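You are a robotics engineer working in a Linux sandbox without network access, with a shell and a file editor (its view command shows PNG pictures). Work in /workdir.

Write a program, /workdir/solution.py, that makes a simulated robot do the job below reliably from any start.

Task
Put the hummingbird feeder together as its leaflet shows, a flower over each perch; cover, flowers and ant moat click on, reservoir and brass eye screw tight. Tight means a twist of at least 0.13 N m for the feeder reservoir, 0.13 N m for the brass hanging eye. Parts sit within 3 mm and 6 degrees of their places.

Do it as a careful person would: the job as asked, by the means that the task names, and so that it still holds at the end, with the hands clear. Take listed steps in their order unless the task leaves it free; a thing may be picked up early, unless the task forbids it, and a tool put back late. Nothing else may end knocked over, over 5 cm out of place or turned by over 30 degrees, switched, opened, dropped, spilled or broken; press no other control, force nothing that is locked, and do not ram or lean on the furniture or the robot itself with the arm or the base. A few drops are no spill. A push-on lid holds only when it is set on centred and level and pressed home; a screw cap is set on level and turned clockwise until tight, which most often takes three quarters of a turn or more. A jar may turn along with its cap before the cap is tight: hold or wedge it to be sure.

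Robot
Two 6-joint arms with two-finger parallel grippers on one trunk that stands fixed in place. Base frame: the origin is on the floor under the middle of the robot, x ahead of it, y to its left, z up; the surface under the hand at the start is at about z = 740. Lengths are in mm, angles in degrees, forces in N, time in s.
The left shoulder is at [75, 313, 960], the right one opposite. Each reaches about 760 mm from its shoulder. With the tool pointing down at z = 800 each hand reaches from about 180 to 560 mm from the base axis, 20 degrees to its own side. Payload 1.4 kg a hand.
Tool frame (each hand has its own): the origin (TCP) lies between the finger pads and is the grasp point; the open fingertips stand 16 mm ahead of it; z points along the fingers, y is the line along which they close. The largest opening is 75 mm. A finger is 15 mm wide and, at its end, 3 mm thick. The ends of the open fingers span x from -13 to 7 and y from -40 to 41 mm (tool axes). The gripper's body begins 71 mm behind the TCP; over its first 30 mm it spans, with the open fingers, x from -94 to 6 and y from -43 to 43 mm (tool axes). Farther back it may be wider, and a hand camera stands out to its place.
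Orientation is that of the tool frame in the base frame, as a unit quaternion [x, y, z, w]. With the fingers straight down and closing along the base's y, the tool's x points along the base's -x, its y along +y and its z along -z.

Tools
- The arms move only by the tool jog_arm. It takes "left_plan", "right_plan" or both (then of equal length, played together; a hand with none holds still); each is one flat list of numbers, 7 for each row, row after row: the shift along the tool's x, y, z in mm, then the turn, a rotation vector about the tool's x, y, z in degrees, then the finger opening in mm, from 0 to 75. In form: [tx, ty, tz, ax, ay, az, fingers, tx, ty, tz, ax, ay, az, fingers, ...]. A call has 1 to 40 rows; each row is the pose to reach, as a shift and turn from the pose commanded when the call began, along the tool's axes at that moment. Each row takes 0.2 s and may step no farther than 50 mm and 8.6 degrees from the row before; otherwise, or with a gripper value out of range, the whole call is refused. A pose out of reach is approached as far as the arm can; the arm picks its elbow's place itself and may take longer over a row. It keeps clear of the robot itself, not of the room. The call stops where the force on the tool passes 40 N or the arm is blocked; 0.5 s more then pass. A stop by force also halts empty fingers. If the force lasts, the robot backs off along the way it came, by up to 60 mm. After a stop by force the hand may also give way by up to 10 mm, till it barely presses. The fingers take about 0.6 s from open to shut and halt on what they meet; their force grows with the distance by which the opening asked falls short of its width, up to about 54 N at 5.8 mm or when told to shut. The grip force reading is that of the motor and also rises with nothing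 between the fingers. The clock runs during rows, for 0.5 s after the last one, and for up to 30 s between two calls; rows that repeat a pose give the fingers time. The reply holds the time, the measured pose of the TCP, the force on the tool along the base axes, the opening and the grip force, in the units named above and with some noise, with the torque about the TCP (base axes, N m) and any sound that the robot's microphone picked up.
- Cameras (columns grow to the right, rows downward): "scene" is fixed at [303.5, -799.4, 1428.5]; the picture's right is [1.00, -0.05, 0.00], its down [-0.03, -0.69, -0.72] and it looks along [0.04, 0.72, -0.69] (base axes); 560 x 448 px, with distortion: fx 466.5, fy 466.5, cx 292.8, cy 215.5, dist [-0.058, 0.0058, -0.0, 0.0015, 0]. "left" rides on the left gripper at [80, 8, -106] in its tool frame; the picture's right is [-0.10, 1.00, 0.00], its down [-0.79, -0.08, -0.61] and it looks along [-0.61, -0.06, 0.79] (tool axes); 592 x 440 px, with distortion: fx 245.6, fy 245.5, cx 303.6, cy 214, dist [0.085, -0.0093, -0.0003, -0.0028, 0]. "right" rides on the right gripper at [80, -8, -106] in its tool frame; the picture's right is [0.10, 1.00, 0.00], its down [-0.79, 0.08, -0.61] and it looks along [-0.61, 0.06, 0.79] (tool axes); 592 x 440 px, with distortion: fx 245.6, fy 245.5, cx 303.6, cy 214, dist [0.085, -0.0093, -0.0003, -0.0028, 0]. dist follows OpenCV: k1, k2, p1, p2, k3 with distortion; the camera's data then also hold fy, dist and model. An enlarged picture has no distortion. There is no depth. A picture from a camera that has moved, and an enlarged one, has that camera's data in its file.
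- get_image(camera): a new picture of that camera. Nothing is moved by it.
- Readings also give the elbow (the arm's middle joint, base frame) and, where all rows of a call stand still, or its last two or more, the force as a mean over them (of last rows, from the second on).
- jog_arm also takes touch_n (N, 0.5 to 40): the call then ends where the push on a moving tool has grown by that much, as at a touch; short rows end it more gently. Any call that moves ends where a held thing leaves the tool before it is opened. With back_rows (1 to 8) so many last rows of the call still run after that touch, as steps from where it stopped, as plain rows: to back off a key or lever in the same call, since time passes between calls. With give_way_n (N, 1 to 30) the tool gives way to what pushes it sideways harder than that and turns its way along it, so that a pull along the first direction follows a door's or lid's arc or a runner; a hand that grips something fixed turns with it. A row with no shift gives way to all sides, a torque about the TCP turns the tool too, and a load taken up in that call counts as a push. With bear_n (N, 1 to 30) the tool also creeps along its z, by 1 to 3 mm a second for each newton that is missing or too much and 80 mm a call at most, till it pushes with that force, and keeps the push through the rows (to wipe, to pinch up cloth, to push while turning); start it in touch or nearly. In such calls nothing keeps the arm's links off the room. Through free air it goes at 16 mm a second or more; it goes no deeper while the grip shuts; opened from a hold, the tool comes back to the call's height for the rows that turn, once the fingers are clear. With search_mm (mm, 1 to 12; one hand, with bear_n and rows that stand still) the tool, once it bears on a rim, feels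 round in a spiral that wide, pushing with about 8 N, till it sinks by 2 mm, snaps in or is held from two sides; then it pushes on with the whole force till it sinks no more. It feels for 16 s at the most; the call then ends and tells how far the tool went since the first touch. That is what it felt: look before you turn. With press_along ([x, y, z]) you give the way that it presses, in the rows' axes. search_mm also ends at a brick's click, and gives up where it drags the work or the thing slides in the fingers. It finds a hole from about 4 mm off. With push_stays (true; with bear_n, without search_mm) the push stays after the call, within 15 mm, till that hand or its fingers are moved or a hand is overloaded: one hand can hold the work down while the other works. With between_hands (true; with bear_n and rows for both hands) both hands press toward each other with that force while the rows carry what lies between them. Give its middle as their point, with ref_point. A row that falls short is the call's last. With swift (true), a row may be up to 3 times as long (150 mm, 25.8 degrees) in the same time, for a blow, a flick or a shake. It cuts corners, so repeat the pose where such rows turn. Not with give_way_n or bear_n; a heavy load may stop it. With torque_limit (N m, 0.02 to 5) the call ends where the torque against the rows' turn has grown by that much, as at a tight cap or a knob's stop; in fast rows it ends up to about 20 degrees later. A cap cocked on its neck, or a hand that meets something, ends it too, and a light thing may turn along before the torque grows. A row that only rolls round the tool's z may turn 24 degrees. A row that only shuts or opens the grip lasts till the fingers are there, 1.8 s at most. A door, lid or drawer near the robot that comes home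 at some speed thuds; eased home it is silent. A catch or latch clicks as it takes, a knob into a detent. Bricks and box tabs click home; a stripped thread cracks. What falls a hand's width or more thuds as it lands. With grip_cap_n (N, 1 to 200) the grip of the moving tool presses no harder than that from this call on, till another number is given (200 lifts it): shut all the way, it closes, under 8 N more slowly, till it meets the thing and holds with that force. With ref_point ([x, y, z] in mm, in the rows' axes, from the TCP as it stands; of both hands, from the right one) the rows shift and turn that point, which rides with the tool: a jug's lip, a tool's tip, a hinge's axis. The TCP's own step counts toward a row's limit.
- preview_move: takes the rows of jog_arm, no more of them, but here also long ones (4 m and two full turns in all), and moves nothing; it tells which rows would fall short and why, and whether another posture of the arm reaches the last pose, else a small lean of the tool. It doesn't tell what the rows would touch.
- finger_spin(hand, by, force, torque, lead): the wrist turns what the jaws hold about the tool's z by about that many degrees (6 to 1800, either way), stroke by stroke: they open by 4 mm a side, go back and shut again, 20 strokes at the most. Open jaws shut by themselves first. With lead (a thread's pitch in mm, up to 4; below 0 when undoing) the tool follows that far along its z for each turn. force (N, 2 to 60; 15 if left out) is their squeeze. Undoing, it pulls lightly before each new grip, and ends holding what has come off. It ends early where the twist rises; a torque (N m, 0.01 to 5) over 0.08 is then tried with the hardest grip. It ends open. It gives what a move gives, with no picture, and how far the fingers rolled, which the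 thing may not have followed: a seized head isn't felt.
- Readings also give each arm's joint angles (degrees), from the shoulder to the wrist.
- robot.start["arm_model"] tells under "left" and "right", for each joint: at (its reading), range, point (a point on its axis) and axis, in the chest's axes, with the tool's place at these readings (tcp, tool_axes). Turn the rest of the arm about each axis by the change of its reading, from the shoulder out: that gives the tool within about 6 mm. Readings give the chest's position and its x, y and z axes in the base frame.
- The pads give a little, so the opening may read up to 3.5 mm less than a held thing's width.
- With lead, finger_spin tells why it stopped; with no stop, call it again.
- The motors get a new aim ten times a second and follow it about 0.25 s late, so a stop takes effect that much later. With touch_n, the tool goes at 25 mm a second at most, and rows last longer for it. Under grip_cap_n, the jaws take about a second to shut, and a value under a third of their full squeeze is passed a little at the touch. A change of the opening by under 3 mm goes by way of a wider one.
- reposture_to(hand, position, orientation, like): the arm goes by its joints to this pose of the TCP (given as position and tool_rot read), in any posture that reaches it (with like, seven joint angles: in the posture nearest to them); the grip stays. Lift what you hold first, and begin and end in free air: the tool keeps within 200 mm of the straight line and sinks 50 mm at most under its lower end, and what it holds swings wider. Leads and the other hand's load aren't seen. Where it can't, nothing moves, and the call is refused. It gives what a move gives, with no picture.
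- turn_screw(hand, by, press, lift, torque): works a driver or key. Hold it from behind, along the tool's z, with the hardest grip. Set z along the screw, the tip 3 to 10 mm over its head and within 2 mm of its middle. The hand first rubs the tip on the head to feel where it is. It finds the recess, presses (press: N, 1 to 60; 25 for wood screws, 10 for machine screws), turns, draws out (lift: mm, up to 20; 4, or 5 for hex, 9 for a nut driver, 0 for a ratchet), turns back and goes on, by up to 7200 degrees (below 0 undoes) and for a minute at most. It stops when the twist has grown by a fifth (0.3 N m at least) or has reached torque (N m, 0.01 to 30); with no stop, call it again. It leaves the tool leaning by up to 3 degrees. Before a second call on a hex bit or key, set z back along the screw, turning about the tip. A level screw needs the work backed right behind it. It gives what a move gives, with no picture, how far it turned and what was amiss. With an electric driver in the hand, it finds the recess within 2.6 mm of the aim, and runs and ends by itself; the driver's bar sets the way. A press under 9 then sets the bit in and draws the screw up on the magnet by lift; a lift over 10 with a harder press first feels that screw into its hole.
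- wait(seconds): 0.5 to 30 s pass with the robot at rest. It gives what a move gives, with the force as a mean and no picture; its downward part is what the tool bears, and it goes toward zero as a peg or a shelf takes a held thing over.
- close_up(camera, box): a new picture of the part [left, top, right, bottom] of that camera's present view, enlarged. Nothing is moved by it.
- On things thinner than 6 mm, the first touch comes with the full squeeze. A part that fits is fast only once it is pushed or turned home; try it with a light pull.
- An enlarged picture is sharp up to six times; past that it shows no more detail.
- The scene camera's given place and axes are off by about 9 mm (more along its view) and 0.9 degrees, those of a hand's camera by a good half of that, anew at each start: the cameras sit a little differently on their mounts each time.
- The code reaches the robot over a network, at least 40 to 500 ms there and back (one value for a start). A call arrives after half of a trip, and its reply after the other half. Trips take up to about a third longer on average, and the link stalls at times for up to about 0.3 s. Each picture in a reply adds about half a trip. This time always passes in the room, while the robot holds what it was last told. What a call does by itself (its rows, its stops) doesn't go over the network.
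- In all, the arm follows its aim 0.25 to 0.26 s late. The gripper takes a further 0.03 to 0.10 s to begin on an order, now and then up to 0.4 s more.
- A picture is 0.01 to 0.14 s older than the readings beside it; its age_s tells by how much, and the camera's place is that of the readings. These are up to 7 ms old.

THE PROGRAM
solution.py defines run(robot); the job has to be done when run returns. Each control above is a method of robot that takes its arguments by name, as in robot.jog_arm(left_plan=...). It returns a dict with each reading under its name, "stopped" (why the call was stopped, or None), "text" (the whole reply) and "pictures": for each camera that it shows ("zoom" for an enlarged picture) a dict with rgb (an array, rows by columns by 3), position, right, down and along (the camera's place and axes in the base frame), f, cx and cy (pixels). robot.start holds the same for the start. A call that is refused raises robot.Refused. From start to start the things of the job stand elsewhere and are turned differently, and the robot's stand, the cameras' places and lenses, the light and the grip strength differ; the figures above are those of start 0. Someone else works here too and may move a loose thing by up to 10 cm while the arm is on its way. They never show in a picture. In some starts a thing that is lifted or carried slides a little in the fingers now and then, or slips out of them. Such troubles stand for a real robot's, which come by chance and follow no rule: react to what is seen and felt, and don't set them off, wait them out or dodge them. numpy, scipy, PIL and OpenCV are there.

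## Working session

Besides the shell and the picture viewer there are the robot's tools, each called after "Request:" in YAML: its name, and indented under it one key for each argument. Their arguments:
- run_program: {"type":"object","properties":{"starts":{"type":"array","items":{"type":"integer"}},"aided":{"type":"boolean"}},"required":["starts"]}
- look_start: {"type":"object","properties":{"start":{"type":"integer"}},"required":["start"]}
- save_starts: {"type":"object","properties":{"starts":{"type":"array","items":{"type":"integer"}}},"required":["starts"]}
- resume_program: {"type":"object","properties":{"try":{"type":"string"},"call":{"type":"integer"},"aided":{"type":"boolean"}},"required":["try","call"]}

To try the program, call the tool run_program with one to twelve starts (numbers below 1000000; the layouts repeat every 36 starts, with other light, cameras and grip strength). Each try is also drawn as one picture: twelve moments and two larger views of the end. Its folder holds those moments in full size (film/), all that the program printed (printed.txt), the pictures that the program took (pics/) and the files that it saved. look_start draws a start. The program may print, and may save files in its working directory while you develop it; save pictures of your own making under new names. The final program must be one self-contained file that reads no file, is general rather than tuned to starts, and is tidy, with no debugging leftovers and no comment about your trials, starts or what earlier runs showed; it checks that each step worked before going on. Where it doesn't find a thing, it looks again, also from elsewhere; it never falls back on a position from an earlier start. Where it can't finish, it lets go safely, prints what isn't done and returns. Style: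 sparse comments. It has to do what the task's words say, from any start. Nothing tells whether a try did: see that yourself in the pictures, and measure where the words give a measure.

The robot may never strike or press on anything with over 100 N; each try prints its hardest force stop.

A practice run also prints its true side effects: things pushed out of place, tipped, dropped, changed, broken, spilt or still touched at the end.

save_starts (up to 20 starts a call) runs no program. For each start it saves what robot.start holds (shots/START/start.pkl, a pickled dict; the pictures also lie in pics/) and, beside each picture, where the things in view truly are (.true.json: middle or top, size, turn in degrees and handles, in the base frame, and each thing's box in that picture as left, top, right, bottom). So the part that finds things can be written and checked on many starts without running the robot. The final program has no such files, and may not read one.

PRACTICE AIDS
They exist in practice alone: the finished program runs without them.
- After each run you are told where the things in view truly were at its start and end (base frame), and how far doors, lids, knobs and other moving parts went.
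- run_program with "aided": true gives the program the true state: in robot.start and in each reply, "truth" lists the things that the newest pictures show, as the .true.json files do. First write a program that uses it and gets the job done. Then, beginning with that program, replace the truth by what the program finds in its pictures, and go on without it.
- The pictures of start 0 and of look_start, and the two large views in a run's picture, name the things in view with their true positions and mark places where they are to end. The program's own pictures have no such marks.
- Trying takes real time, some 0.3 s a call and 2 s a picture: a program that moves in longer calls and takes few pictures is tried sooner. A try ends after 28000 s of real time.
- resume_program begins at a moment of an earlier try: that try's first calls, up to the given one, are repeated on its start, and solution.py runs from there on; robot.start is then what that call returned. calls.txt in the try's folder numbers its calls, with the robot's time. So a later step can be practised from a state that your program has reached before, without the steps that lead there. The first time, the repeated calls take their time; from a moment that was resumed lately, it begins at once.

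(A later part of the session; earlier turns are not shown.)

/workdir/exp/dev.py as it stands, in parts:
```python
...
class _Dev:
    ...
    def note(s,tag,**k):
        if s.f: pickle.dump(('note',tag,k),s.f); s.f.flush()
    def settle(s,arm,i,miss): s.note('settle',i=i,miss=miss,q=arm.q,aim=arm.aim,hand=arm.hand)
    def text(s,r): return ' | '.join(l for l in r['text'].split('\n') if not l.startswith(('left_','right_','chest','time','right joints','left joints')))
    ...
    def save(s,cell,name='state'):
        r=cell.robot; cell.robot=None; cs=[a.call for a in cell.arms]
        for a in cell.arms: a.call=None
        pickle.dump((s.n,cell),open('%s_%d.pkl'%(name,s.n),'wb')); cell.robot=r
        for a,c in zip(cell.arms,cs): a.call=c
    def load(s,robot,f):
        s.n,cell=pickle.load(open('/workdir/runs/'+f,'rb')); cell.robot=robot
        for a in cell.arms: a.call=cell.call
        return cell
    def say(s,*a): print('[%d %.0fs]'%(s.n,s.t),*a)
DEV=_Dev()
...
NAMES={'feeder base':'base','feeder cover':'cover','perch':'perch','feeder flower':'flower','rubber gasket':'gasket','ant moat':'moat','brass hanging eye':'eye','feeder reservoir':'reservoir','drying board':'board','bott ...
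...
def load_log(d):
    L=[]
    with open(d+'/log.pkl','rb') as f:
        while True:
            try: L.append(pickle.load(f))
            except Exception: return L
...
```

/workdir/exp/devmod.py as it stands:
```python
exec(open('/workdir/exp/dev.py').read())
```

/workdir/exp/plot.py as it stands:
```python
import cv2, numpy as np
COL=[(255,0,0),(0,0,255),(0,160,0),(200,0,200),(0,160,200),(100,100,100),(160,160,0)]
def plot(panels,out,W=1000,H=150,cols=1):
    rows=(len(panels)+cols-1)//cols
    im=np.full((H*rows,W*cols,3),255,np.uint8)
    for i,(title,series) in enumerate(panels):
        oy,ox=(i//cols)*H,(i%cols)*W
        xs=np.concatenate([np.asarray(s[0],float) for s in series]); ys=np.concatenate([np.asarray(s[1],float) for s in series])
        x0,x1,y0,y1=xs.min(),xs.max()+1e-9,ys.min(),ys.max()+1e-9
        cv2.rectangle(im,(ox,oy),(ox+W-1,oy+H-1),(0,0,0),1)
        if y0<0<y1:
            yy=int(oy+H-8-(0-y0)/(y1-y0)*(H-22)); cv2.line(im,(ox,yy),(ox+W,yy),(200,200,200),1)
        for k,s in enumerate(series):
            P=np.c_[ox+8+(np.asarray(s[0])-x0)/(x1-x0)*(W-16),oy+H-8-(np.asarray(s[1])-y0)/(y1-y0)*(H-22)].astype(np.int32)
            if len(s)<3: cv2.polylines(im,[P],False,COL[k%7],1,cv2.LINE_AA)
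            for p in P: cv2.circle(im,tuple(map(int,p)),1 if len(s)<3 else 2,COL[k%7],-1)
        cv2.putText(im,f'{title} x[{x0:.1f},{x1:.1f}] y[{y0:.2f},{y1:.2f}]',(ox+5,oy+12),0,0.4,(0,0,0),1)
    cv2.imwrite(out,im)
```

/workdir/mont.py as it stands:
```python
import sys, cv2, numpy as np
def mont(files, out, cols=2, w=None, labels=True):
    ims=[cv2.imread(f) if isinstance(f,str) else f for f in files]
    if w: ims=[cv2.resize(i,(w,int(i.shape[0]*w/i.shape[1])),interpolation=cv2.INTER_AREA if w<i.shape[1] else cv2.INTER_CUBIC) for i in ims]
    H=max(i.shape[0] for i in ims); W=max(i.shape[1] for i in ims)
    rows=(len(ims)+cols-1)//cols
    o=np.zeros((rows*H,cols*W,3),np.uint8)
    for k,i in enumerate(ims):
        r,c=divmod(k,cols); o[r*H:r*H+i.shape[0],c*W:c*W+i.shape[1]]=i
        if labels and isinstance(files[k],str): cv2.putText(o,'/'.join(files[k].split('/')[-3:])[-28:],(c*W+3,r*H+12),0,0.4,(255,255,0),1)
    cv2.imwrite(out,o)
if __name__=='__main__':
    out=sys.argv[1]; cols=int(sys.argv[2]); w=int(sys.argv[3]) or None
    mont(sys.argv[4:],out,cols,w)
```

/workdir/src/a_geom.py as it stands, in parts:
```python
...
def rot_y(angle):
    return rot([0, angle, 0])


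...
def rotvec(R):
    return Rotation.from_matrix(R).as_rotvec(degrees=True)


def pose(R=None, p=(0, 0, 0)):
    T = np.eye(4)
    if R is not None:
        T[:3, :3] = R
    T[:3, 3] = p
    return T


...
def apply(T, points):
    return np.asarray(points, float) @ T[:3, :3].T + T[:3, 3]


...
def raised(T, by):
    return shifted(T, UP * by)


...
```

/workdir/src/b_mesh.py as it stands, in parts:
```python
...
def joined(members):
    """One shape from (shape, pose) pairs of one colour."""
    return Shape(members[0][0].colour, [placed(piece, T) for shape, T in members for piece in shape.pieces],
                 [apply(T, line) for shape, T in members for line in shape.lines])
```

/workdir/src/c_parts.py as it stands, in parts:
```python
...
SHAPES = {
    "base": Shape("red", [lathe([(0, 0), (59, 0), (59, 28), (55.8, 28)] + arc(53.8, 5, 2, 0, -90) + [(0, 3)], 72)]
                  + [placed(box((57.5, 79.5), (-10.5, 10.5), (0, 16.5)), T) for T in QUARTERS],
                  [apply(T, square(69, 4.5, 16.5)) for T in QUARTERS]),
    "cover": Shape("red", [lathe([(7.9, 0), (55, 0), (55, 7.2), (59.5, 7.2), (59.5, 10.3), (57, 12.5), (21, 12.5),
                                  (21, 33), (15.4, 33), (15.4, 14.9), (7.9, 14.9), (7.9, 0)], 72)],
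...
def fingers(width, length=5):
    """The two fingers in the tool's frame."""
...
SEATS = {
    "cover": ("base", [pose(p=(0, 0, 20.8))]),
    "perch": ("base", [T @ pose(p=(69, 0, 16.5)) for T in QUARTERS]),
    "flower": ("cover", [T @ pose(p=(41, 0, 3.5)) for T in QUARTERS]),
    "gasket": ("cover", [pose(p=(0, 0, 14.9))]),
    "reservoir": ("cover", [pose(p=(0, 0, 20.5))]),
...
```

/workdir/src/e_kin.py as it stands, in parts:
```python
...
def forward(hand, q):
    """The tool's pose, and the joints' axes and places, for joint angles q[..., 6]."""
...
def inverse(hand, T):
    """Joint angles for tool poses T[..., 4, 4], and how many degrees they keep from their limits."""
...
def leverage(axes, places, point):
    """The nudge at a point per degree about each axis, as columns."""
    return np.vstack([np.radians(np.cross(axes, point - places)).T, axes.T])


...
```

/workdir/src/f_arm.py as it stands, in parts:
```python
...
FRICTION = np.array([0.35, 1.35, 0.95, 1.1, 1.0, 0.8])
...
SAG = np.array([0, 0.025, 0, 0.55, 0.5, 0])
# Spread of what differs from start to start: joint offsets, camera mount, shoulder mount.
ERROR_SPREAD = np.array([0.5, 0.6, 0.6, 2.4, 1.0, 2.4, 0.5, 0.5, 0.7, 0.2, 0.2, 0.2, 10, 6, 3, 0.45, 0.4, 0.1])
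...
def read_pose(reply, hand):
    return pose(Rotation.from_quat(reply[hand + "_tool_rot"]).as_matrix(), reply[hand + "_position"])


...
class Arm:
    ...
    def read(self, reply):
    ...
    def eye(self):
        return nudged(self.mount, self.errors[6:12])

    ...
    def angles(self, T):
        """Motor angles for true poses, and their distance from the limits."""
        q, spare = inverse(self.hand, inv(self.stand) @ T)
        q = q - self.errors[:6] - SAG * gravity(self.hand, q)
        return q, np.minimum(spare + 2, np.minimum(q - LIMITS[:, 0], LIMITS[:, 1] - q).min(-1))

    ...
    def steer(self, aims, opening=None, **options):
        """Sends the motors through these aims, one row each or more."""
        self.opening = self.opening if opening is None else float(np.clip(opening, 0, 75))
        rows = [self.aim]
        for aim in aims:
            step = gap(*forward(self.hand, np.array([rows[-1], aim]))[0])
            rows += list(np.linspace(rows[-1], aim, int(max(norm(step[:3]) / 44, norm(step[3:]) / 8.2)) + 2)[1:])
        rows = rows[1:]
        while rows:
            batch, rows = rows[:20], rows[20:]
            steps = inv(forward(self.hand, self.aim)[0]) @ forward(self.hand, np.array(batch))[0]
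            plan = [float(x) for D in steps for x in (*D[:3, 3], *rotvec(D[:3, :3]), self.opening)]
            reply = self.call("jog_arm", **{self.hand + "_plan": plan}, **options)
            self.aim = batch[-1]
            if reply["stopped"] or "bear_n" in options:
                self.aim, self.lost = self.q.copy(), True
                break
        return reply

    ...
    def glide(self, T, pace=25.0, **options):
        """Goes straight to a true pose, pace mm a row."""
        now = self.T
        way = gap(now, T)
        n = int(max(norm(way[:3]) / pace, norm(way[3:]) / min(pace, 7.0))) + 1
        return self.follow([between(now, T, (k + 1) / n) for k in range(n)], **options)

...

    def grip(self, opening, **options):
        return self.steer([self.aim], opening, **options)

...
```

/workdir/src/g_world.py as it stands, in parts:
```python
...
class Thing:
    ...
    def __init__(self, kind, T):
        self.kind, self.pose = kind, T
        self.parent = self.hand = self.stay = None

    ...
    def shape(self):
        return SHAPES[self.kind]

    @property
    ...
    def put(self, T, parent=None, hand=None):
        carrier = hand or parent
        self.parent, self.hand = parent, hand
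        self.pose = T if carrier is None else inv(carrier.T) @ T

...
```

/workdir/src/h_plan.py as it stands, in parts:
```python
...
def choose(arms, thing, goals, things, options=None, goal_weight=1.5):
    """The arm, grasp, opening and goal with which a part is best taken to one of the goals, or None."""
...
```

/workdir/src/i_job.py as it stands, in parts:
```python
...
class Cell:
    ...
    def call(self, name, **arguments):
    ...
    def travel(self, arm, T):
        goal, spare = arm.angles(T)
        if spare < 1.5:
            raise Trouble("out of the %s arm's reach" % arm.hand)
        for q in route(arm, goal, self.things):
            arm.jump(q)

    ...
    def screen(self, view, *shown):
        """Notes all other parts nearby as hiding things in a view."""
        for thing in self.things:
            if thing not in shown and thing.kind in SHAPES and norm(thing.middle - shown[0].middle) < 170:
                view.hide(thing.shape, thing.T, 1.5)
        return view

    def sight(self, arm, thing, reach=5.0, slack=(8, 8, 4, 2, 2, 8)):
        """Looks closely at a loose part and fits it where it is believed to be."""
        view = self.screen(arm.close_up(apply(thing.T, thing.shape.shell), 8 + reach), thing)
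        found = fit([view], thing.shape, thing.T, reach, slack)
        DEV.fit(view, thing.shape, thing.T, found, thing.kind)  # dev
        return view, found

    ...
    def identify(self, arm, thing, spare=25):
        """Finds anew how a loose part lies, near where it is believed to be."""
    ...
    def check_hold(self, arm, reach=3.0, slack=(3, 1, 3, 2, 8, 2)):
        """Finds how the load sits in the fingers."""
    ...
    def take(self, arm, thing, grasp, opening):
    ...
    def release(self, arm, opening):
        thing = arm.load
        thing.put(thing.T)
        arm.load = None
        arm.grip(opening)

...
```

Request:
resume_program:
  try: "010_start16"
  call: 70
  aided: true

```text
start 16: the program ran to its end; ended at 108 s after 39 calls; force stops 0; side effects: none; picture: runs/012_start16/film.png
truly, at the start (base frame, mm): feeder base middle [362.0, 79.0, 754.0], turned 97.0 degrees; perch middle [529.0, 115.0, 747.0], turned 142.0 degrees; perch middle [247.0, -322.0, 747.0], turned -159.0 degrees; perch middle [560.0, -436.0, 747.0], turned -37.0 degrees; perch middle [344.0, -81.0, 747.0], turned -113.0 degrees; rubber gasket middle [273.0, 432.0, 743.0], turned 176.0 degrees; feeder cover middle [323.0, 260.0, 756.0], turned 79.0 degrees; feeder flower middle [556.0, -189.0, 750.0], turned -103.0 degrees; feeder flower middle [293.0, -41.0, 750.0], turned -83.0 degrees; feeder flower middle [275.0, -141.0, 750.0], turned -54.0 degrees; feeder flower middle [310.0, -425.0, 750.0], turned -51.0 degrees; feeder reservoir middle [488.0, 355.0, 802.0], turned -74.0 degrees; ant moat middle [439.0, 434.0, 761.0], turned 172.0 degrees; brass hanging eye middle [219.0, 141.0, 761.0], turned 171.0 degrees; drying board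 middle [395.0, -235.0, 749.0], turned -90.0 degrees; bottle stand middle [485.0, 250.0, 748.0], turned -90.0 degrees
truly, at the end (base frame, mm): feeder base middle [366.0, 76.0, 754.0], turned 97.0 degrees; perch middle [529.0, 115.0, 747.0], turned 142.0 degrees; perch middle [247.0, -322.0, 747.0], turned -159.0 degrees; perch middle [560.0, -436.0, 747.0], turned -37.0 degrees; perch middle [344.0, -81.0, 747.0], turned -113.0 degrees; rubber gasket middle [273.0, 432.0, 743.0], turned 176.0 degrees; feeder cover middle [366.0, 76.0, 778.0], turned -83.0 degrees; feeder flower middle [556.0, -189.0, 750.0], turned -103.0 degrees; feeder flower middle [293.0, -41.0, 750.0], turned -83.0 degrees; feeder flower middle [275.0, -141.0, 750.0], turned -54.0 degrees; feeder flower middle [310.0, -425.0, 750.0], turned -51.0 degrees; feeder reservoir middle [488.0, 355.0, 802.0], turned -74.0 degrees; ant moat middle [439.0, 434.0, 761.0], turned 172.0 degrees; brass hanging eye middle [219.0, 141.0, 761.0], turned 171.0 degrees; bottle stand middle [485.0, 250.0, 748.0], turned -90.0 degrees; drying board middle [395.0, -235.0, 749.0], turned -90.0 degrees
[73 70s] identify [np.float64(0.93), np.float64(0.93), np.float64(0.93), np.float64(0.93)] [np.float64(0.91), np.float64(0.89), np.float64(0.93), np.float64(0.89)]
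[73 70s] fit cover score 0.93 shown 1.00 [ 8.55  3.73  0.39  0.18 -0.55 -2.27]
[73 70s] choose cover 570 16 0.4 ('left', 0, 64)
[76 74s] fit cover score 0.93 shown 0.97 [ 0.25  0.86 -0.72 -0.03  0.1   0.86]
[82 80s] at grasp [-1.19 -0.12 -0.35  0.25  0.65 -0.04]
[83 82s] gripped 40.0
[85 83s] fit held cover score 0.93 shown 0.83 [ 1.38 -0.78  0.26 -0.11  0.59 -0.07]
[85 83s] hold [ 2.07 -0.39  0.76 -0.57  0.88 -0.02]
[88 86s] fit held cover score 0.95 shown 0.84 [ 0.37  0.05  0.    0.05 -0.21 -0.98]
[89 86s] fit base score 0.97 shown 0.43 [ 0.2   1.8  -0.4  -0.33  0.02  0.44]
[94 91s] fit base score 0.96 shown 0.24 [ 0.24 -2.85  0.9  -0.33  0.03 -0.29]
[98 96s] above [-0.23 -0.25 12.52  0.16 -0.16  0.01]
[99 97s] down [-2.26  0.52 -0.26  0.14  0.21 -0.29] [ 0.  -0.2  0.1] 
[100 99s] press 5 {} [-0.1   0.11 -1.66 -0.03 -0.03  0.  ] [-2.7 -0.5  7.2] heard: snap
[100 99s]    at [-2.35  0.62 -1.92  0.11  0.18 -0.28] 40.0
[101 99s] truth [([361.0, 79.0, 778.0], -83.0, 0)]
[102 102s] press 15 {} [-0.04  0.05 -1.19  0.05  0.05  0.  ] [-3.6 -0.6 15.8] 
[102 102s]    at [-2.41  0.69 -3.11  0.16  0.23 -0.28] 40.0
[103 102s] truth [([361.0, 79.0, 778.0], -83.0, 0)]
[104 104s] press 30 {} [-0.28  0.28 -2.22  0.13  0.14  0.  ] [-6.2  2.1 29.7] 
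[104 104s]    at [-2.78  1.05 -5.32  0.29  0.37 -0.28] 40.0
[105 104s] truth [([361.0, 79.0, 778.0], -83.0, 0)]
[106 105s] released [360.21  84.43 783.15 162.16  78.11  -1.06]
[108 107s] fit cover score 0.38 shown 0.56 [ 0.24 -0.05  0.05 -0.26 -0.5  -0.18]
[108 107s] seat [-2.54  0.99 -5.27  0.03 -0.14 -0.46]
[109 107s] truth [([366.0, 76.0, 778.0], -83.0, 0)]
[109 107s] cpu 4.768367709
```

```bash
cd /workdir; cat > exp/tr.py <<'E'
import sys; sys.path.insert(0,'/workdir/exp')
from devmod import *
L=load_log('runs/'+sys.argv[1]); hand=sys.argv[2]; n=int(sys.argv[3]); lo,hi=int(sys.argv[4]),int(sys.argv[5])
for name,k,r in L:
    if name=='note': continue
    n+=1
    if lo<=n<=hi and hand+'_position' in r:
        T=read_pose(r,hand); plan=k.get(hand+'_plan')
        print(n,name,'%.1f'%r['time'],T[:3,3],rotvec(T[:3,:3]@DOWN.T),'w',r[hand+'_width'],'F',r[hand+'_wrist_force'],'M',r[hand+'_ft_torque'],len(plan)//7 if plan else '',np.array(plan[-7:]).round(1).tolist() if plan else '',{a:b for a,b in k.items() if 'plan' not in a and a not in('press_along','position','like','orientation','hand')},DEV.text(r))
E
python3 exp/tr.py 012_start16 left 70 94 109; ls runs/012_start16/dbg; python3 mont.py tmp/m.png 4 400 runs/012_start16/dbg/*
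```

```text
95 jog_arm 92.6 [359.8  79.2 808.2] [  -1.27    0.85 -125.89] w 40.0 F [-1.0, -1.3, -0.9] M [0.06, -0.04, 0.0] 2 [-1.5, -2.6, 7.3, 1.3, -0.4, 0.5, 0.0] {} 
96 jog_arm 93.6 [361.4  80.  808.7] [  -0.14    0.99 -125.89] w 40.0 F [-0.1, -0.8, -0.9] M [-0.04, 0.02, 0.01] 2 [6.1, 4.4, 1.5, -1.0, 2.3, -0.4, 0.0] {} 
97 jog_arm 94.6 [361.1  77.5 807.8] [  -0.99    0.14 -125.89] w 40.0 F [0.3, -0.3, -0.4] M [0.07, 0.01, 0.01] 2 [-7.4, -0.8, 3.4, 0.3, -2.3, -0.2, 0.0] {} 
98 jog_arm 95.6 [361.9  79.6 808.3] [  -0.42    0.57 -125.74] w 40.0 F [0.5, -0.3, 0.1] M [-0.07, -0.03, 0.0] 2 [8.0, -10.4, -1.5, 2.4, 2.6, -0.1, 0.0] {} 
99 jog_arm 97.2 [359.8  80.  794.8] [  -1.27    0.71 -126.1 ] w 40.0 F [0.0, -0.2, 0.1] M [0.05, 0.02, 0.02] 5 [-3.6, -0.9, 25.6, 0.5, -2.6, 0.3, 0.0] {} 
100 jog_arm 99.4 [359.8  80.2 793.1] [  -1.27    0.71 -125.99] w 40.0 F [-2.7, -0.5, 7.2] M [0.31, -0.13, 0.03] 8 [0.0, 0.0, 0.0, 0.0, 0.0, 0.0, 0.0] {'bear_n': 5} heard: snap
102 jog_arm 101.7 [359.6  80.2 791.9] [  -1.27    0.71 -125.99] w 40.0 F [-3.6, -0.6, 15.8] M [0.25, 0.13, 0.08] 8 [0.0, 0.0, 0.0, 0.0, 0.0, 0.0, 0.0] {'bear_n': 15} 
104 jog_arm 104.0 [359.2  80.4 789.9] [  -1.27    0.99 -125.99] w 40.0 F [-6.2, 2.1, 29.7] M [-0.03, 0.36, 0.0] 8 [0.0, 0.0, 0.0, 0.0, 0.0, 0.0, 0.0] {'bear_n': 30} 
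106 jog_arm 105.1 [362.3  78.5 787.7] [  -0.42    0.42 -126.  ] w 59.0 F [-5.4, 0.4, 25.7] M [0.13, 0.16, -0.03] 1 [0.0, 0.0, 0.0, 0.0, 0.0, 0.0, 60.0] {} 
107 jog_arm 107.0 [360.8  82.8 794.9] [  -1.84    0.99 -126.35] w 59.9 F [-0.1, -0.8, -1.9] M [0.0, -0.06, -0.01] 7 [1.3, 6.0, -70.4, -1.9, -0.4, 0.4, 60.0] {} 
073_cover.jpg
076_cover.jpg
085_held_cover.jpg
088_held_cover.jpg
089_base.jpg
094_base.jpg
108_cover.jpg
```

View /workdir/tmp/m.png

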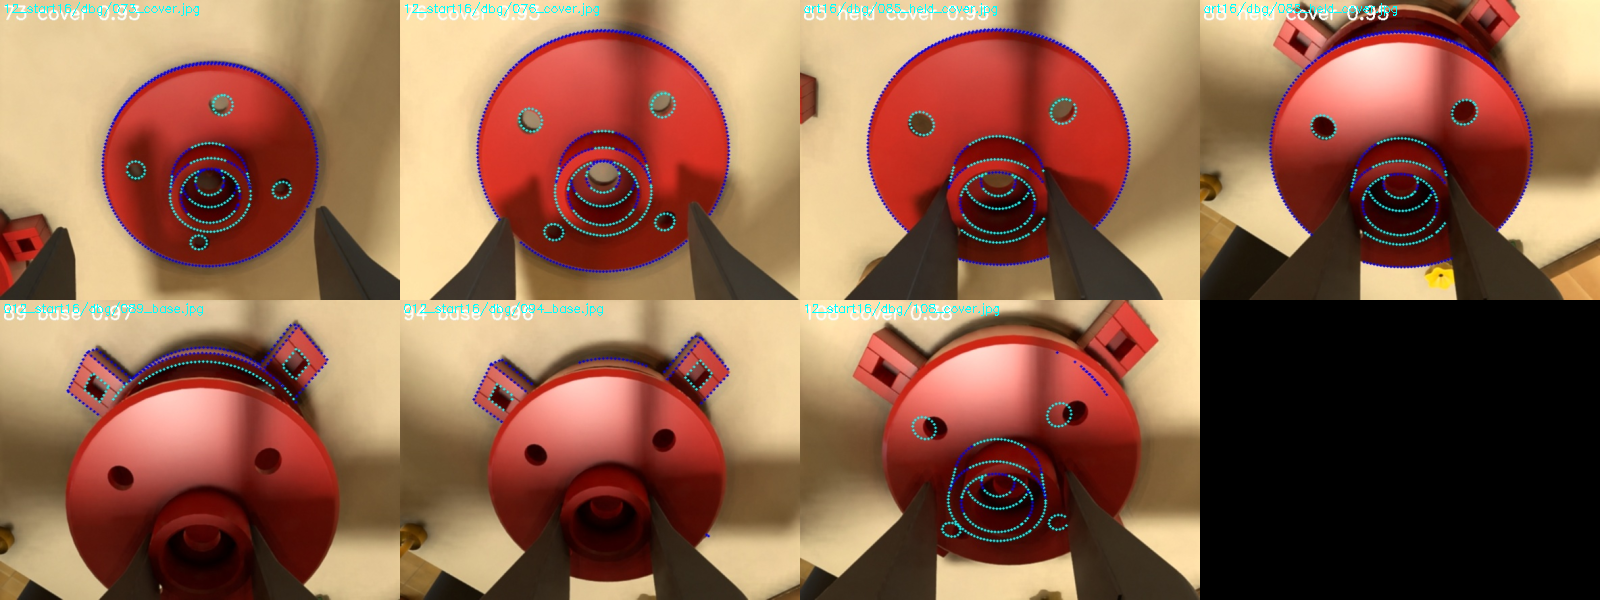

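```bash
cd /workdir; cat > exp/an7.py <<'E'
import sys; sys.path.insert(0,'/workdir/exp')
from devmod import *
from plot import plot
X=[];Y=[]
for d in sys.argv[1:]:
    last=None
    for name,k,r in load_log('runs/'+d):
        if name=='jog_arm': last=r
        if name=='note' and k=='settle' and last is not None:
            h=r['hand']; T,ax,pl=forward(h,r['q']); J=leverage(ax,pl,T[:3,3]); J[:3]*=np.degrees(1)/1000
            F=last.get(h+'_mean force',last[h+'_wrist_force'])
            tau=J.T@np.r_[F,last[h+'_ft_torque']]
            X.append(r['aim']-r['q']); Y.append(tau)
X=np.array(X);Y=np.array(Y); print(len(X))
plot([('j%d'%j,[(X[:,j],Y[:,j],1)]) for j in range(6)],'tmp/p.png',450,300,3)
E
python3 exp/an7.py 008_start16 008_start18 008_start2 009_start16 009_start18 012_start16
```

```text
606
```

View /workdir/tmp/p.png

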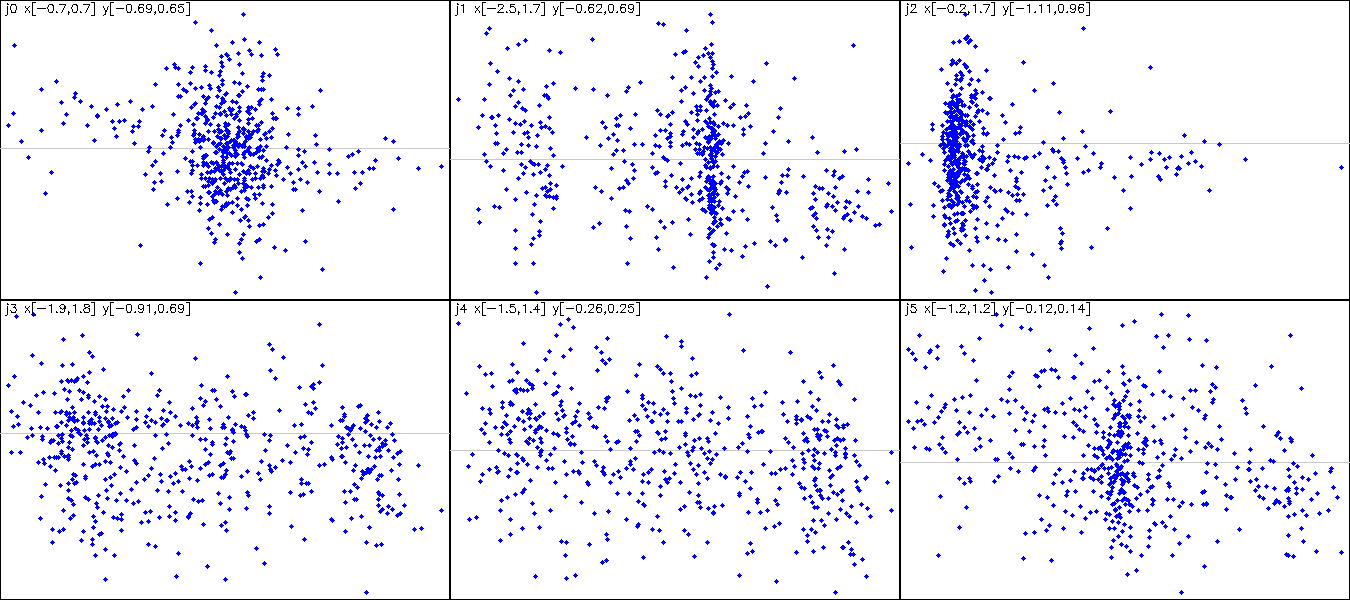

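```bash
cd /workdir; cat > solution.py <<'E'
import sys; sys.path.insert(0,'/workdir/exp')
from devmod import *
@guarded
def run(robot):
    c=DEV.load(robot,'012_start16/state_98.pkl'); L,R=c.arms; arm=L
    base,cover=[[t for t in c.things if t.kind==k][0] for k in ('base','cover')]
    T0=arm.T
    def rec(r):
        DEV.note('push',hand=arm.hand,q=arm.q,aim=arm.aim,F=r.get(arm.hand+'_mean force',arm.force),M=arm.torque)
        DEV.say(gap(T0,arm.T)[:3],arm.aim-arm.q,arm.force,arm.torque,DEV.text(r))
    for d in (14,24,34,44,54):
        rec(arm.glide(raised(T0,-d),10,rest=3) if d==14 else arm.steer([arm.angles(raised(T0,-d))[0]]*4))
    a0=arm.aim.copy()
    for j,s in enumerate((1.2,2,2,4,4,5)):
        for sg in (1,-1):
            rec(arm.steer([a0+np.eye(6)[j]*s*sg]*4))
    rec(arm.steer([arm.angles(raised(T0,-75))[0]]*4))
    rec(arm.steer([arm.q]*4))
E
```

```text
(no output)
```

Request:
resume_program:
  try: "012_start16"
  call: 98

```text
start 16: the program ran to its end; ended at 122 s after 19 calls; force stops 0; side effects: feeder cover is still touched; picture: runs/013_start16/film.png
truly, at the start (base frame, mm): feeder base middle [362.0, 79.0, 754.0], turned 97.0 degrees; perch middle [529.0, 115.0, 747.0], turned 142.0 degrees; perch middle [247.0, -322.0, 747.0], turned -159.0 degrees; perch middle [560.0, -436.0, 747.0], turned -37.0 degrees; perch middle [344.0, -81.0, 747.0], turned -113.0 degrees; rubber gasket middle [273.0, 432.0, 743.0], turned 176.0 degrees; feeder cover middle [323.0, 260.0, 756.0], turned 79.0 degrees; feeder flower middle [556.0, -189.0, 750.0], turned -103.0 degrees; feeder flower middle [293.0, -41.0, 750.0], turned -83.0 degrees; feeder flower middle [275.0, -141.0, 750.0], turned -54.0 degrees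; feeder flower middle [310.0, -425.0, 750.0], turned -51.0 degrees; feeder reservoir middle [488.0, 355.0, 802.0], turned -74.0 degrees; ant moat middle [439.0, 434.0, 761.0], turned 172.0 degrees; brass hanging eye middle [219.0, 141.0, 761.0], turned 171.0 degrees; drying board middle [395.0, -235.0, 749.0], turned -90.0 degrees; bottle stand middle [485.0, 250.0, 748.0], turned -90.0 degrees
truly, at the end (base frame, mm): feeder base middle [369.0, 75.0, 754.0], turned 95.0 degrees; perch middle [529.0, 115.0, 747.0], turned 142.0 degrees; perch middle [247.0, -322.0, 747.0], turned -159.0 degrees; perch middle [560.0, -436.0, 747.0], turned -37.0 degrees; perch middle [344.0, -81.0, 747.0], turned -113.0 degrees; rubber gasket middle [273.0, 432.0, 743.0], turned 176.0 degrees; feeder cover middle [369.0, 75.0, 778.0], turned -84.0 degrees; feeder flower middle [556.0, -189.0, 750.0], turned -103.0 degrees; feeder flower middle [293.0, -41.0, 750.0], turned -83.0 degrees; feeder flower middle [275.0, -141.0, 750.0], turned -54.0 degrees; feeder flower middle [310.0, -425.0, 750.0], turned -51.0 degrees; feeder reservoir middle [488.0, 355.0, 802.0], turned -74.0 degrees; ant moat middle [439.0, 434.0, 761.0], turned 172.0 degrees; brass hanging eye middle [219.0, 141.0, 761.0], turned 171.0 degrees; bottle stand middle [485.0, 250.0, 748.0], turned -90.0 degrees; drying board middle [395.0, -235.0, 749.0], turned -90.0 degrees
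[99 97s] [ -1.09   2.23 -14.14] [ 0.15  1.36  0.83 -1.48  0.65  0.04] [0.7 0.5 2.6] [-0.08 -0.12  0.01] heard: snap
[100 98s] [  0.11   1.03 -14.79] [-0.14  1.12  0.41 -1.67 -0.34  0.  ] [-0.6  0.   2.3] [0.22 0.08 0.03] 
[101 100s] [  0.1    1.04 -15.23] [-0.07  2.38  0.88 -3.39 -0.33  0.04] [-0.9  0.4  8.9] [0.13 0.32 0.01] 
[102 101s] [  0.06   1.09 -15.8 ] [-0.07  3.67  1.26 -5.09 -0.36  0.04] [-3.6  0.4 14.3] [0.05 0.45 0.01] 
[103 102s] [  0.12   1.09 -16.36] [-0.11  5.    1.57 -6.74 -0.44  0.03] [-4.1  1.6 19.8] [-0.03  0.49  0.  ] 
[104 104s] [ -0.88  -0.68 -16.31] [ 0.61  4.97  1.59 -6.64 -0.84 -0.24] [-3.3  3.1 17.5] [-0.54  0.19 -0.08] 
[105 105s] [ -0.13   0.45 -16.49] [-1.31  4.92  1.59 -6.63 -0.93 -0.25] [-5.7 -0.2 20.3] [-0.27  0.14 -0.19] 
[106 107s] [ -0.35   0.68 -17.11] [-0.23  6.82  1.6  -6.63 -0.94 -0.36] [-5.8  2.5 25.5] [-0.39  0.2  -0.14] 
[107 108s] [ -0.13   0.49 -16.57] [-0.19  3.03  1.61 -6.66 -0.95 -0.34] [-2.5  1.8 16.3] [-0.2   0.12 -0.06] 
[108 109s] [ -0.31   1.   -16.95] [-0.32  4.95  3.47 -6.54 -1.03 -0.4 ] [-2.5 -1.  22.9] [-0.08  0.54  0.  ] 
[109 111s] [  3.38  -1.72 -16.31] [-0.25  4.28  0.72 -7.04 -1.21 -0.42] [-6.1  4.4 18. ] [-0.32  0.16 -0.1 ] 
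[110 112s] [  2.97  -1.29 -16.35] [-0.22  4.29  2.68 -3.15 -1.23 -0.36] [-2.4  0.7 18.7] [-0.37  0.11 -0.06] 
[111 114s] [  3.49  -1.76 -16.53] [ -0.27   4.31   2.64 -10.85  -1.19  -0.43] [-5.   1.  22.1] [-0.1   0.46 -0.07] 
[112 115s] [  4.22  -0.4  -16.29] [-0.3   4.29  2.59 -6.92  2.25 -0.45] [-4.2 -1.8 18.5] [-0.18  0.48  0.03] 
[113 116s] [  3.54  -1.12 -16.56] [-0.31  4.31  2.6  -6.93 -5.14 -0.45] [-2.1  1.4 21.1] [0.14 0.29 0.  ] 
[114 118s] [  3.2    0.3  -16.52] [-0.32  4.31  2.53 -6.62 -1.74  2.12] [ 0.7 -0.8 17.6] [ 0.38  0.86 -0.23] 
[115 119s] [  6.4   -1.99 -16.54] [-0.3   4.3   2.51 -6.53 -1.82 -2.86] [-2.2  1.3 18.1] [-0.14  0.3   0.23] 
[116 121s] [  6.76  -1.2  -17.56] [-0.44  7.21  2.89 -9.79 -2.2   1.07] [-5.2  1.1 29.3] [ 0.13  0.67 -0.25] 
[117 122s] [  7.17  -0.69 -15.48] [ 0.05  0.39  0.09 -0.37 -0.23  0.2 ] [-2.4 -0.5  2.5] [ 0.04 -0.02 -0.01] 
[117 122s] cpu 1.173653141
```

```bash
cd /workdir; cat > exp/an8.py <<'E'
import sys; sys.path.insert(0,'/workdir/exp')
from devmod import *
from plot import plot
X=[];Y=[]
for d in sys.argv[1:]:
    for name,k,r in load_log('runs/'+d):
        if name=='note' and k=='push':
            h=r['hand']; T,ax,pl=forward(h,r['q']); J=leverage(ax,pl,T[:3,3]); J[:3]*=np.degrees(1)/1000
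            X.append(r['aim']-r['q']); Y.append(-J.T@np.r_[r['F'],r['M']])
X=np.array(X);Y=np.array(Y); print(len(X))
for j in range(6): print(j,np.polyfit(X[:,j],Y[:,j],1))
plot([('j%d'%j,[(X[:,j],Y[:,j],1)]) for j in range(6)],'tmp/p.png',400,260,3)
E
python3 exp/an8.py 013_start16
```

```text
19
0 [ 0.72 -0.28]
1 [1.28 0.16]
2 [1.05 0.26]
3 [0.16 0.02]
4 [ 0.12 -0.16]
5 [ 0.12 -0.06]
```

View /workdir/tmp/p.png

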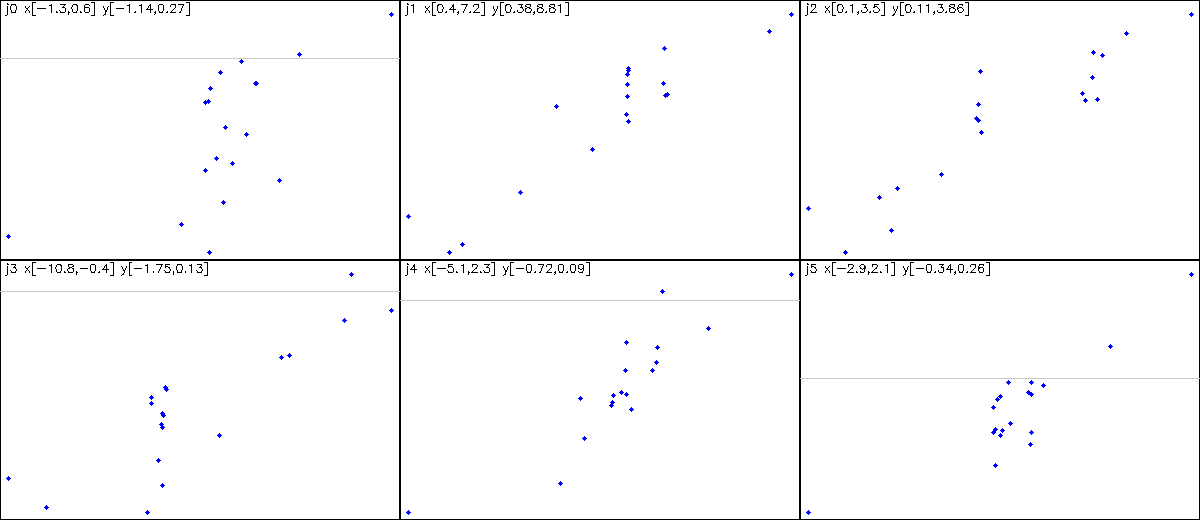

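```bash
cd /workdir
python3 - <<'E'
import re
p='/workdir/src/f_arm.py'; s=open(p).read()
s=s.replace('''# Spread of what''','''STIFFNESS = np.radians([80, 80, 80, 10, 10, 10])
# Spread of what''')
s=s.replace('''    def grip(self, opening, **options):''','''    def lead_for(self, force, point, torque=(0, 0, 0)):
        """How far the joints must be led for a point of the tool to push with a force."""
        _, axes, places = forward(self.hand, self.bent + self.errors[:6])
        return (np.cross(axes, apply(inv(self.stand), point) - places) @ force / 1000 + axes @ torque) / STIFFNESS

    def push(self, force, point, rows=4):
        """Bears straight down on what a point of the tool touches."""
        lead = self.lead_for(-force * UP, point)
        lead += FRICTION * np.clip(4 * self.lead_for(-UP, point) / FRICTION, -1, 1) * (force > 0)
        return self.steer(list(np.linspace(self.aim, self.q + lead, rows + 1)[1:]) + [self.q + lead])

    def grip(self, opening, **options):''')
open(p,'w').write(s)
p='/workdir/src/g_world.py'; s=open(p).read()
s=s.replace('''        self.kind, self.pose = kind, T
''','''        self.kind, self.pose = kind, T
''')
s=s.replace('''        return SHAPES[self.kind]
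''','''        return getattr(self, "whole", None) or SHAPES[self.kind]
''')
open(p,'w').write(s)
p='/workdir/src/c_parts.py'; s=open(p).read()
s=s.replace("pose(p=(0, 0, 20.8))","pose(p=(0, 0, 21.2))")
open(p,'w').write(s)
p='/workdir/src/i_job.py'; s=open(p).read()
s=s.replace('''            if thing not in shown and thing.kind in SHAPES and norm(thing.middle - shown[0].middle) < 170:
''','''            merged = thing.kind == "cover" and thing.parent in shown or thing.kind == "base" and thing is shown[0].parent
            if thing not in shown and not merged and thing.kind in SHAPES and norm(thing.middle - shown[0].middle) < 170:
''')
open(p,'w').write(s)
E
cat >> exp/dev.py <<'E'
def truth(c,arm,*kinds):
    r=c.call('get_image',camera=arm.hand)
    DEV.say('truth',[(NAMES[t['name']],t['centre'],t['yaw'],t.get('tilt')) for t in r['truth'] if NAMES[t['name']] in kinds])
def kinds(c,k): return [t for t in c.things if t.kind==k]
E
cat > solution.py <<'E'
import sys; sys.path.insert(0,'/workdir/exp')
from devmod import *
@guarded
def run(robot):
    c=DEV.load(robot,'012_start16/state_98.pkl'); L,R=c.arms; arm=L
    base,cover=kinds(c,'base')[0],kinds(c,'cover')[0]
    goal=raised(cover.T,-12.2)
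    r=arm.glide(raised(goal,0)@inv(cover.pose),3,rest=1); DEV.say(gap(goal,cover.T),DEV.text(r))
    for F in (5,12,20,0):
        r=arm.push(F,cover.T[:3,3]); DEV.say(F,gap(goal,cover.T),arm.force,arm.torque,DEV.text(r))
    c.release(arm,60); arm.glide(raised(arm.T,60),15,rest=2)
    cover.put(base.T@SEATS['cover'][1][0],parent=base); base.whole=joined([(SHAPES['base'],np.eye(4)),(SHAPES['cover'],cover.pose)])
    v,f=c.sight(arm,base); c.note(v,base,f)
    perch=kinds(c,'perch')[0]
    c.travel(arm,pose(rot_y(-15)@DOWN,perch.T[:3,3]+(-50,0,110))); arm.steer([arm.aim]*3)
    v,f=c.identify(arm,perch); c.note(v,perch,f)
    arm,grasp,opening,goal=choose([L],perch,[base.T@S for S in SEATS['perch'][1]],c.things)
    seat=inv(base.T)@goal
    f=c.take(arm,perch,grasp,opening); DEV.say('hold',gap(inv(grasp.T),perch.pose))
    c.travel(arm,raised(goal,45)@inv(perch.pose)); arm.steer([arm.aim]*3)
    c.check_hold(arm)
    v,f=c.sight(arm,base); c.note(v,base,f); goal=base.T@seat
    tip=apply(perch.pose,(0,0,-11.5))
    arm.glide(raised(goal,16)@inv(perch.pose),10,rest=1); arm.settle(raised(goal,16)@inv(perch.pose),1,tip)
    v,f=c.sight(arm,base); c.note(v,base,f); goal=base.T@seat
    arm.settle(raised(goal,14)@inv(perch.pose),0.5,tip)
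    DEV.say('above',gap(goal,perch.T)); c.check_hold(arm); c.goal=goal; DEV.save(c)
    for h in (12,10,8,4,0):
        r=arm.glide(raised(goal,h)@inv(perch.pose),2,rest=1)
        DEV.say('down',h,gap(goal,perch.T),arm.force,DEV.text(r))
    c.check_hold(arm)
    for F in (4,10,20,0):
        r=arm.push(F,perch.T[:3,3]); DEV.say(F,gap(goal,perch.T),arm.force,arm.torque,DEV.text(r))
    c.check_hold(arm)
    c.release(arm,24); arm.glide(raised(arm.T,50),15,rest=2)
    truth(c,arm,'base','perch'); DEV.save(c)
E
```

```text
(no output)
```

Request:
resume_program:
  try: "012_start16"
  call: 98
  aided: true

```text
start 16: the program ran to its end; ended at 152 s after 51 calls; force stops 0; side effects: none; picture: runs/014_start16/film.png
truly, at the start (base frame, mm): feeder base middle [362.0, 79.0, 754.0], turned 97.0 degrees; perch middle [529.0, 115.0, 747.0], turned 142.0 degrees; perch middle [247.0, -322.0, 747.0], turned -159.0 degrees; perch middle [560.0, -436.0, 747.0], turned -37.0 degrees; perch middle [344.0, -81.0, 747.0], turned -113.0 degrees; rubber gasket middle [273.0, 432.0, 743.0], turned 176.0 degrees; feeder cover middle [323.0, 260.0, 756.0], turned 79.0 degrees; feeder flower middle [556.0, -189.0, 750.0], turned -103.0 degrees; feeder flower middle [293.0, -41.0, 750.0], turned -83.0 degrees; feeder flower middle [275.0, -141.0, 750.0], turned -54.0 degrees; feeder flower middle [310.0, -425.0, 750.0], turned -51.0 degrees; feeder reservoir middle [488.0, 355.0, 802.0], turned -74.0 degrees; ant moat middle [439.0, 434.0, 761.0], turned 172.0 degrees; brass hanging eye middle [219.0, 141.0, 761.0], turned 171.0 degrees; drying board middle [395.0, -235.0, 749.0], turned -90.0 degrees; bottle stand middle [485.0, 250.0, 748.0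], turned -90.0 degrees
truly, at the end (base frame, mm): feeder base middle [361.0, 77.0, 754.0], turned 97.0 degrees; perch middle [350.0, 161.0, 757.0], turned 97.0 degrees; perch middle [247.0, -322.0, 747.0], turned -159.0 degrees; perch middle [560.0, -436.0, 747.0], turned -37.0 degrees; perch middle [344.0, -81.0, 747.0], turned -113.0 degrees; rubber gasket middle [273.0, 432.0, 743.0], turned 176.0 degrees; feeder cover middle [361.0, 77.0, 778.0], turned -82.0 degrees; feeder flower middle [556.0, -189.0, 750.0], turned -103.0 degrees; feeder flower middle [293.0, -41.0, 750.0], turned -83.0 degrees; feeder flower middle [275.0, -141.0, 750.0], turned -54.0 degrees; feeder flower middle [310.0, -425.0, 750.0], turned -51.0 degrees; feeder reservoir middle [488.0, 355.0, 802.0], turned -74.0 degrees; ant moat middle [439.0, 434.0, 761.0], turned 172.0 degrees; brass hanging eye middle [219.0, 141.0, 761.0], turned 171.0 degrees; bottle stand middle [485.0, 250.0, 748.0], turned -90.0 degrees; drying board middle [395.0, -235.0, 749.0], turned -90.0 degrees
snap
[101 100s] 12 [-2.39  1.34 -3.72  0.29  0.41 -0.08] [-0.5  0.7 14.5] [-0.38 -0.62 -0.01] 
[102 102s] 20 [-3.13  1.63 -4.53  0.35  0.54 -0.1 ] [-2.6  2.5 22.2] [-0.63 -0.68 -0.03] 
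[103 104s] 0 [-2.2   0.76 -3.24  0.18  0.35 -0.1 ] [-1.6  0.7  3.7] [-0.25 -0.2  -0.05] 
[106 106s] fit base score 0.99 shown 0.95 [-1.3   0.18 -0.9   0.44 -0.16  0.03]
[109 110s] identify [np.float64(0.72), np.float64(0.69), np.float64(0.68), np.float64(0.65)] [np.float64(0.5), np.float64(0.39), np.float64(0.97), np.float64(0.97)]
[109 110s] fit perch score 0.97 shown 1.00 [ 5.8   1.63 -1.66  0.19 -0.12  0.09]
[109 110s] choose perch 84 62 5.8 ('left', -10, 36)
[112 114s] fit perch score 0.99 shown 1.00 [ 0.59  1.07  1.09 -0.    0.22  0.13]
[116 119s] at grasp [-0.34 -0.04  0.66  0.5  -0.05  0.  ]
[117 120s] gripped 12.9
[119 121s] fit held perch score 0.86 shown 0.81 [ 0.3  -1.13 -0.11  0.51 -0.42 -0.95]
[119 121s] hold [ 0.9  -0.49 -0.88 -0.1  -0.   -0.74]
[123 125s] fit held perch score 0.81 shown 0.81 [ 0.92 -0.32 -1.43  0.65  0.98  0.44]
[124 125s] fit base score 0.82 shown 0.64 [ 1.22 -0.31 -0.53  1.31  0.38 -0.04]
[129 130s] fit base score 0.83 shown 0.58 [-0.79  0.26 -0.24  0.91  0.07 -0.09]
[134 136s] above [-0.13 -0.25 13.31 -1.07  0.27  0.22]
[135 136s] fit held perch score 0.82 shown 0.81 [ 1.29  0.17 -1.53  0.07  1.16  0.15]
[136 138s] down 12 [-1.67  1.36 11.89  0.09  0.34  0.31] [ 1.2  0.7 -0.3] 
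[137 139s] down 10 [-1.47  2.34  8.65  0.44  0.4   0.08] [-0.2 -0.1  1. ] 
[138 140s] down 8 [-2.06  1.75  6.16  0.32  0.42 -0.01] [0.3 0.5 0.7] 
[139 141s] down 4 [-2.32  1.63  3.83  0.31  0.56  0.08] [0.5 1.3 3.6] 
[140 143s] down 0 [-2.56  1.68  2.52  0.26  0.47  0.14] [0.4 1.4 5.3] 
[141 143s] fit held perch score 0.78 shown 0.81 [-0.06  0.13 -0.06 -0.51 -0.17 -0.05]
[142 144s] 4 [-2.95  2.08  1.83  0.25  0.08  0.28] [0.  0.7 6.6] [-0.1  -0.07  0.01] 
[143 146s] 10 [-3.22  2.24  1.68  0.27  0.11  0.28] [ 0.1  0.1 11.3] [-0.19  0.    0.01] 
[144 148s] 20 [-3.68  2.51  0.89  0.31  0.19  0.28] [-1.7  1.3 23.6] [-0.42 -0.1   0.03] 
[145 149s] 0 [-2.62  1.9   1.73  0.21  0.01  0.28] [-1.3  0.1  5.1] [-0.19 -0.13  0.01] 
[146 149s] fit held perch score 0.79 shown 0.81 [-0.11  0.01  0.18 -0.07 -0.13  0.01]
[149 152s] truth [('base', [361.0, 77.0, 754.0], 97.0, 0), ('perch', [350.0, 161.0, 757.0], 97.0, 4), ('perch', [247.0, -322.0, 747.0], -159.0, 23), ('perch', [560.0, -436.0, 747.0], -37.0, 23), ('perch', [344.0, -81.0, 747.0], -113.0, 23)]
[149 152s] cpu 6.076024993
```

```bash
cd /workdir; python3 - <<'E'
import re
p='/workdir/src/f_arm.py'; s=open(p).read()
s=s.replace('''            self.aim = batch[-1]
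''','''            self.aim = batch[-1]
            DEV.note("steer", hand=self.hand, n=DEV.n, aim=self.aim, q=self.q, rows=len(batch))  # dev
''')
open(p,'w').write(s)
E
cat > exp/an9.py <<'E'
import sys; sys.path.insert(0,'/workdir/exp')
from devmod import *
n,c=pickle.load(open('runs/014_start16/state_135.pkl','rb')); a=c.arms[0]
L=load_log('runs/014_start16'); n=98; aim=None
for name,k,r in L:
    if name=='note':
        if k=='settle' and 124<=n<=135: print(n,'settle',r['miss'],'q',r['q'],'lead',r['aim']-r['q'])
        continue
    n+=1
    if 136<=n<=140:
        aim=a.aim if aim is None else aim
        row=np.array(k['left_plan'][-7:]); aim=inverse('left',forward('left',aim)[0]@pose(rot(row[3:6]),row[:3]))[0]
        q0=a.q; a.read(r); h={136:12,137:10,138:8,139:4,140:0}[n]
        want=a.angles(raised(c.goal,h)@inv(a.load.pose))[0]
        print(n,'want step',want-q0,'got',a.q-q0,'lead',aim-a.q)
E
python3 exp/an9.py; python3 mont.py tmp/m.png 4 400 runs/014_start16/dbg/1{12,19,23,24,29,35,41}*.jpg runs/014_start16/pics/149_left.png
```

```text
125 settle [ 2.24 -2.22  1.22 -0.43 -0.59 -0.03] q [ 29.68  26.76 116.66  31.67  83.18 -50.07] lead [ 0.44  1.09  1.   -1.66  0.92  0.88]
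126 settle [ 1.65 -0.17  1.62  0.11 -0.5  -0.1 ] q [ 29.67  26.78 116.73  31.22  82.5  -49.95] lead [ 0.23  0.53  0.44 -1.55 -0.86  0.32]
127 settle [ 0.59 -0.23  1.62  0.06 -0.25 -0.11] q [ 29.55  26.74 116.73  31.02  82.93 -50.01] lead [ 0.23  0.31  0.21 -1.49  1.07  0.21]
128 settle [ 0.12 -0.36  1.6   0.01 -0.14 -0.12] q [ 29.58  26.78 116.71  30.94  83.03 -49.99] lead [ 0.09  0.11  0.13 -1.55  0.44  0.09]
129 settle [-1.15 -0.42  0.72  0.74 -0.03 -0.22] q [ 29.5   26.92 116.58  30.98  83.2  -50.06] lead [ 0.16 -0.03  0.26 -1.59  0.26  0.16]
130 settle [ 2.23 -1.12  1.    0.69 -0.73 -0.2 ] q [ 29.56  26.79 116.68  31.58  82.64 -49.98] lead [ 0.02  0.12  0.03  0.74 -0.98  0.  ]
131 settle [ 0.48 -0.27  0.73  0.89 -0.35  0.35] q [ 29.54  26.72 116.71  31.19  82.6  -50.66] lead [ 0.04  0.13 -0.01 -1.3  -0.45 -0.62]
132 settle [ 0.38 -0.25  0.7   0.89 -0.33  0.41] q [ 29.55  26.76 116.68  31.19  82.61 -50.72] lead [ 0.01  0.03  0.02 -1.41 -0.24 -0.25]
133 settle [-0.84  0.12  0.65  0.95 -0.03 -0.07] q [ 29.59  26.7  116.73  30.83  83.01 -50.08] lead [-0.03  0.07 -0.04 -1.2   0.97  0.85]
134 settle [ 0.19  0.47  0.7   1.07 -0.27 -0.22] q [ 29.61  26.71 116.74  31.02  82.54 -49.91] lead [-0.04  0.03 -0.02  1.18 -0.89  0.26]
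136 want step [ 0.3  -0.03  0.74 -1.26  0.15  0.22] got [ 0.34 -0.17  0.91 -1.05  0.22  0.5 ] lead [ 0.47  0.41  0.79 -1.35  1.01  0.6 ]
137 want step [-0.04  0.44 -0.05 -0.63 -0.07 -0.28] got [ 0.    0.73  0.   -0.34  0.25 -0.42] lead [ 0.47  1.12  0.3  -1.43  0.81 -0.74]
138 want step [-0.04 -0.    0.07 -0.71 -0.32  0.14] got [ 0.08  0.3   0.26 -0.59 -0.38  0.04] lead [ 0.39  1.12  0.78 -1.25 -1.07  0.1 ]
139 want step [-0.11  0.3   0.05 -0.95  0.06  0.11] got [-0.01  0.41  0.03 -0.33 -0.06  0.22] lead [ 0.41  1.3   0.98 -1.74 -1.    0.78]
140 want step [-0.1   0.49  0.23 -1.44  0.13 -0.1 ] got [ 0.02  0.08  0.27 -0.47  0.07  0.07] lead [ 0.39  1.83  0.92 -2.1  -1.    0.37][ WARN:0@0.046] global loadsave.cpp:275 findDecoder imread_('runs/014_start16/pics/149_left.png'): can't open/read file: check file path/integrity
Traceback (most recent call last):
  File "/workdir/mont.py", line 14, in <module>
    mont(sys.argv[4:],out,cols,w)
    ~~~~^^^^^^^^^^^^^^^^^^^^^^^^^
  File "/workdir/mont.py", line 4, in mont
    if w: ims=[cv2.resize(i,(w,int(i.shape[0]*w/i.shape[1])),interpolation=cv2.INTER_AREA if w<i.shape[1] else cv2.INTER_CUBIC) for i in ims]
                                   ^^^^^^^
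AttributeError: 'NoneType' object has no attribute 'shape'
```

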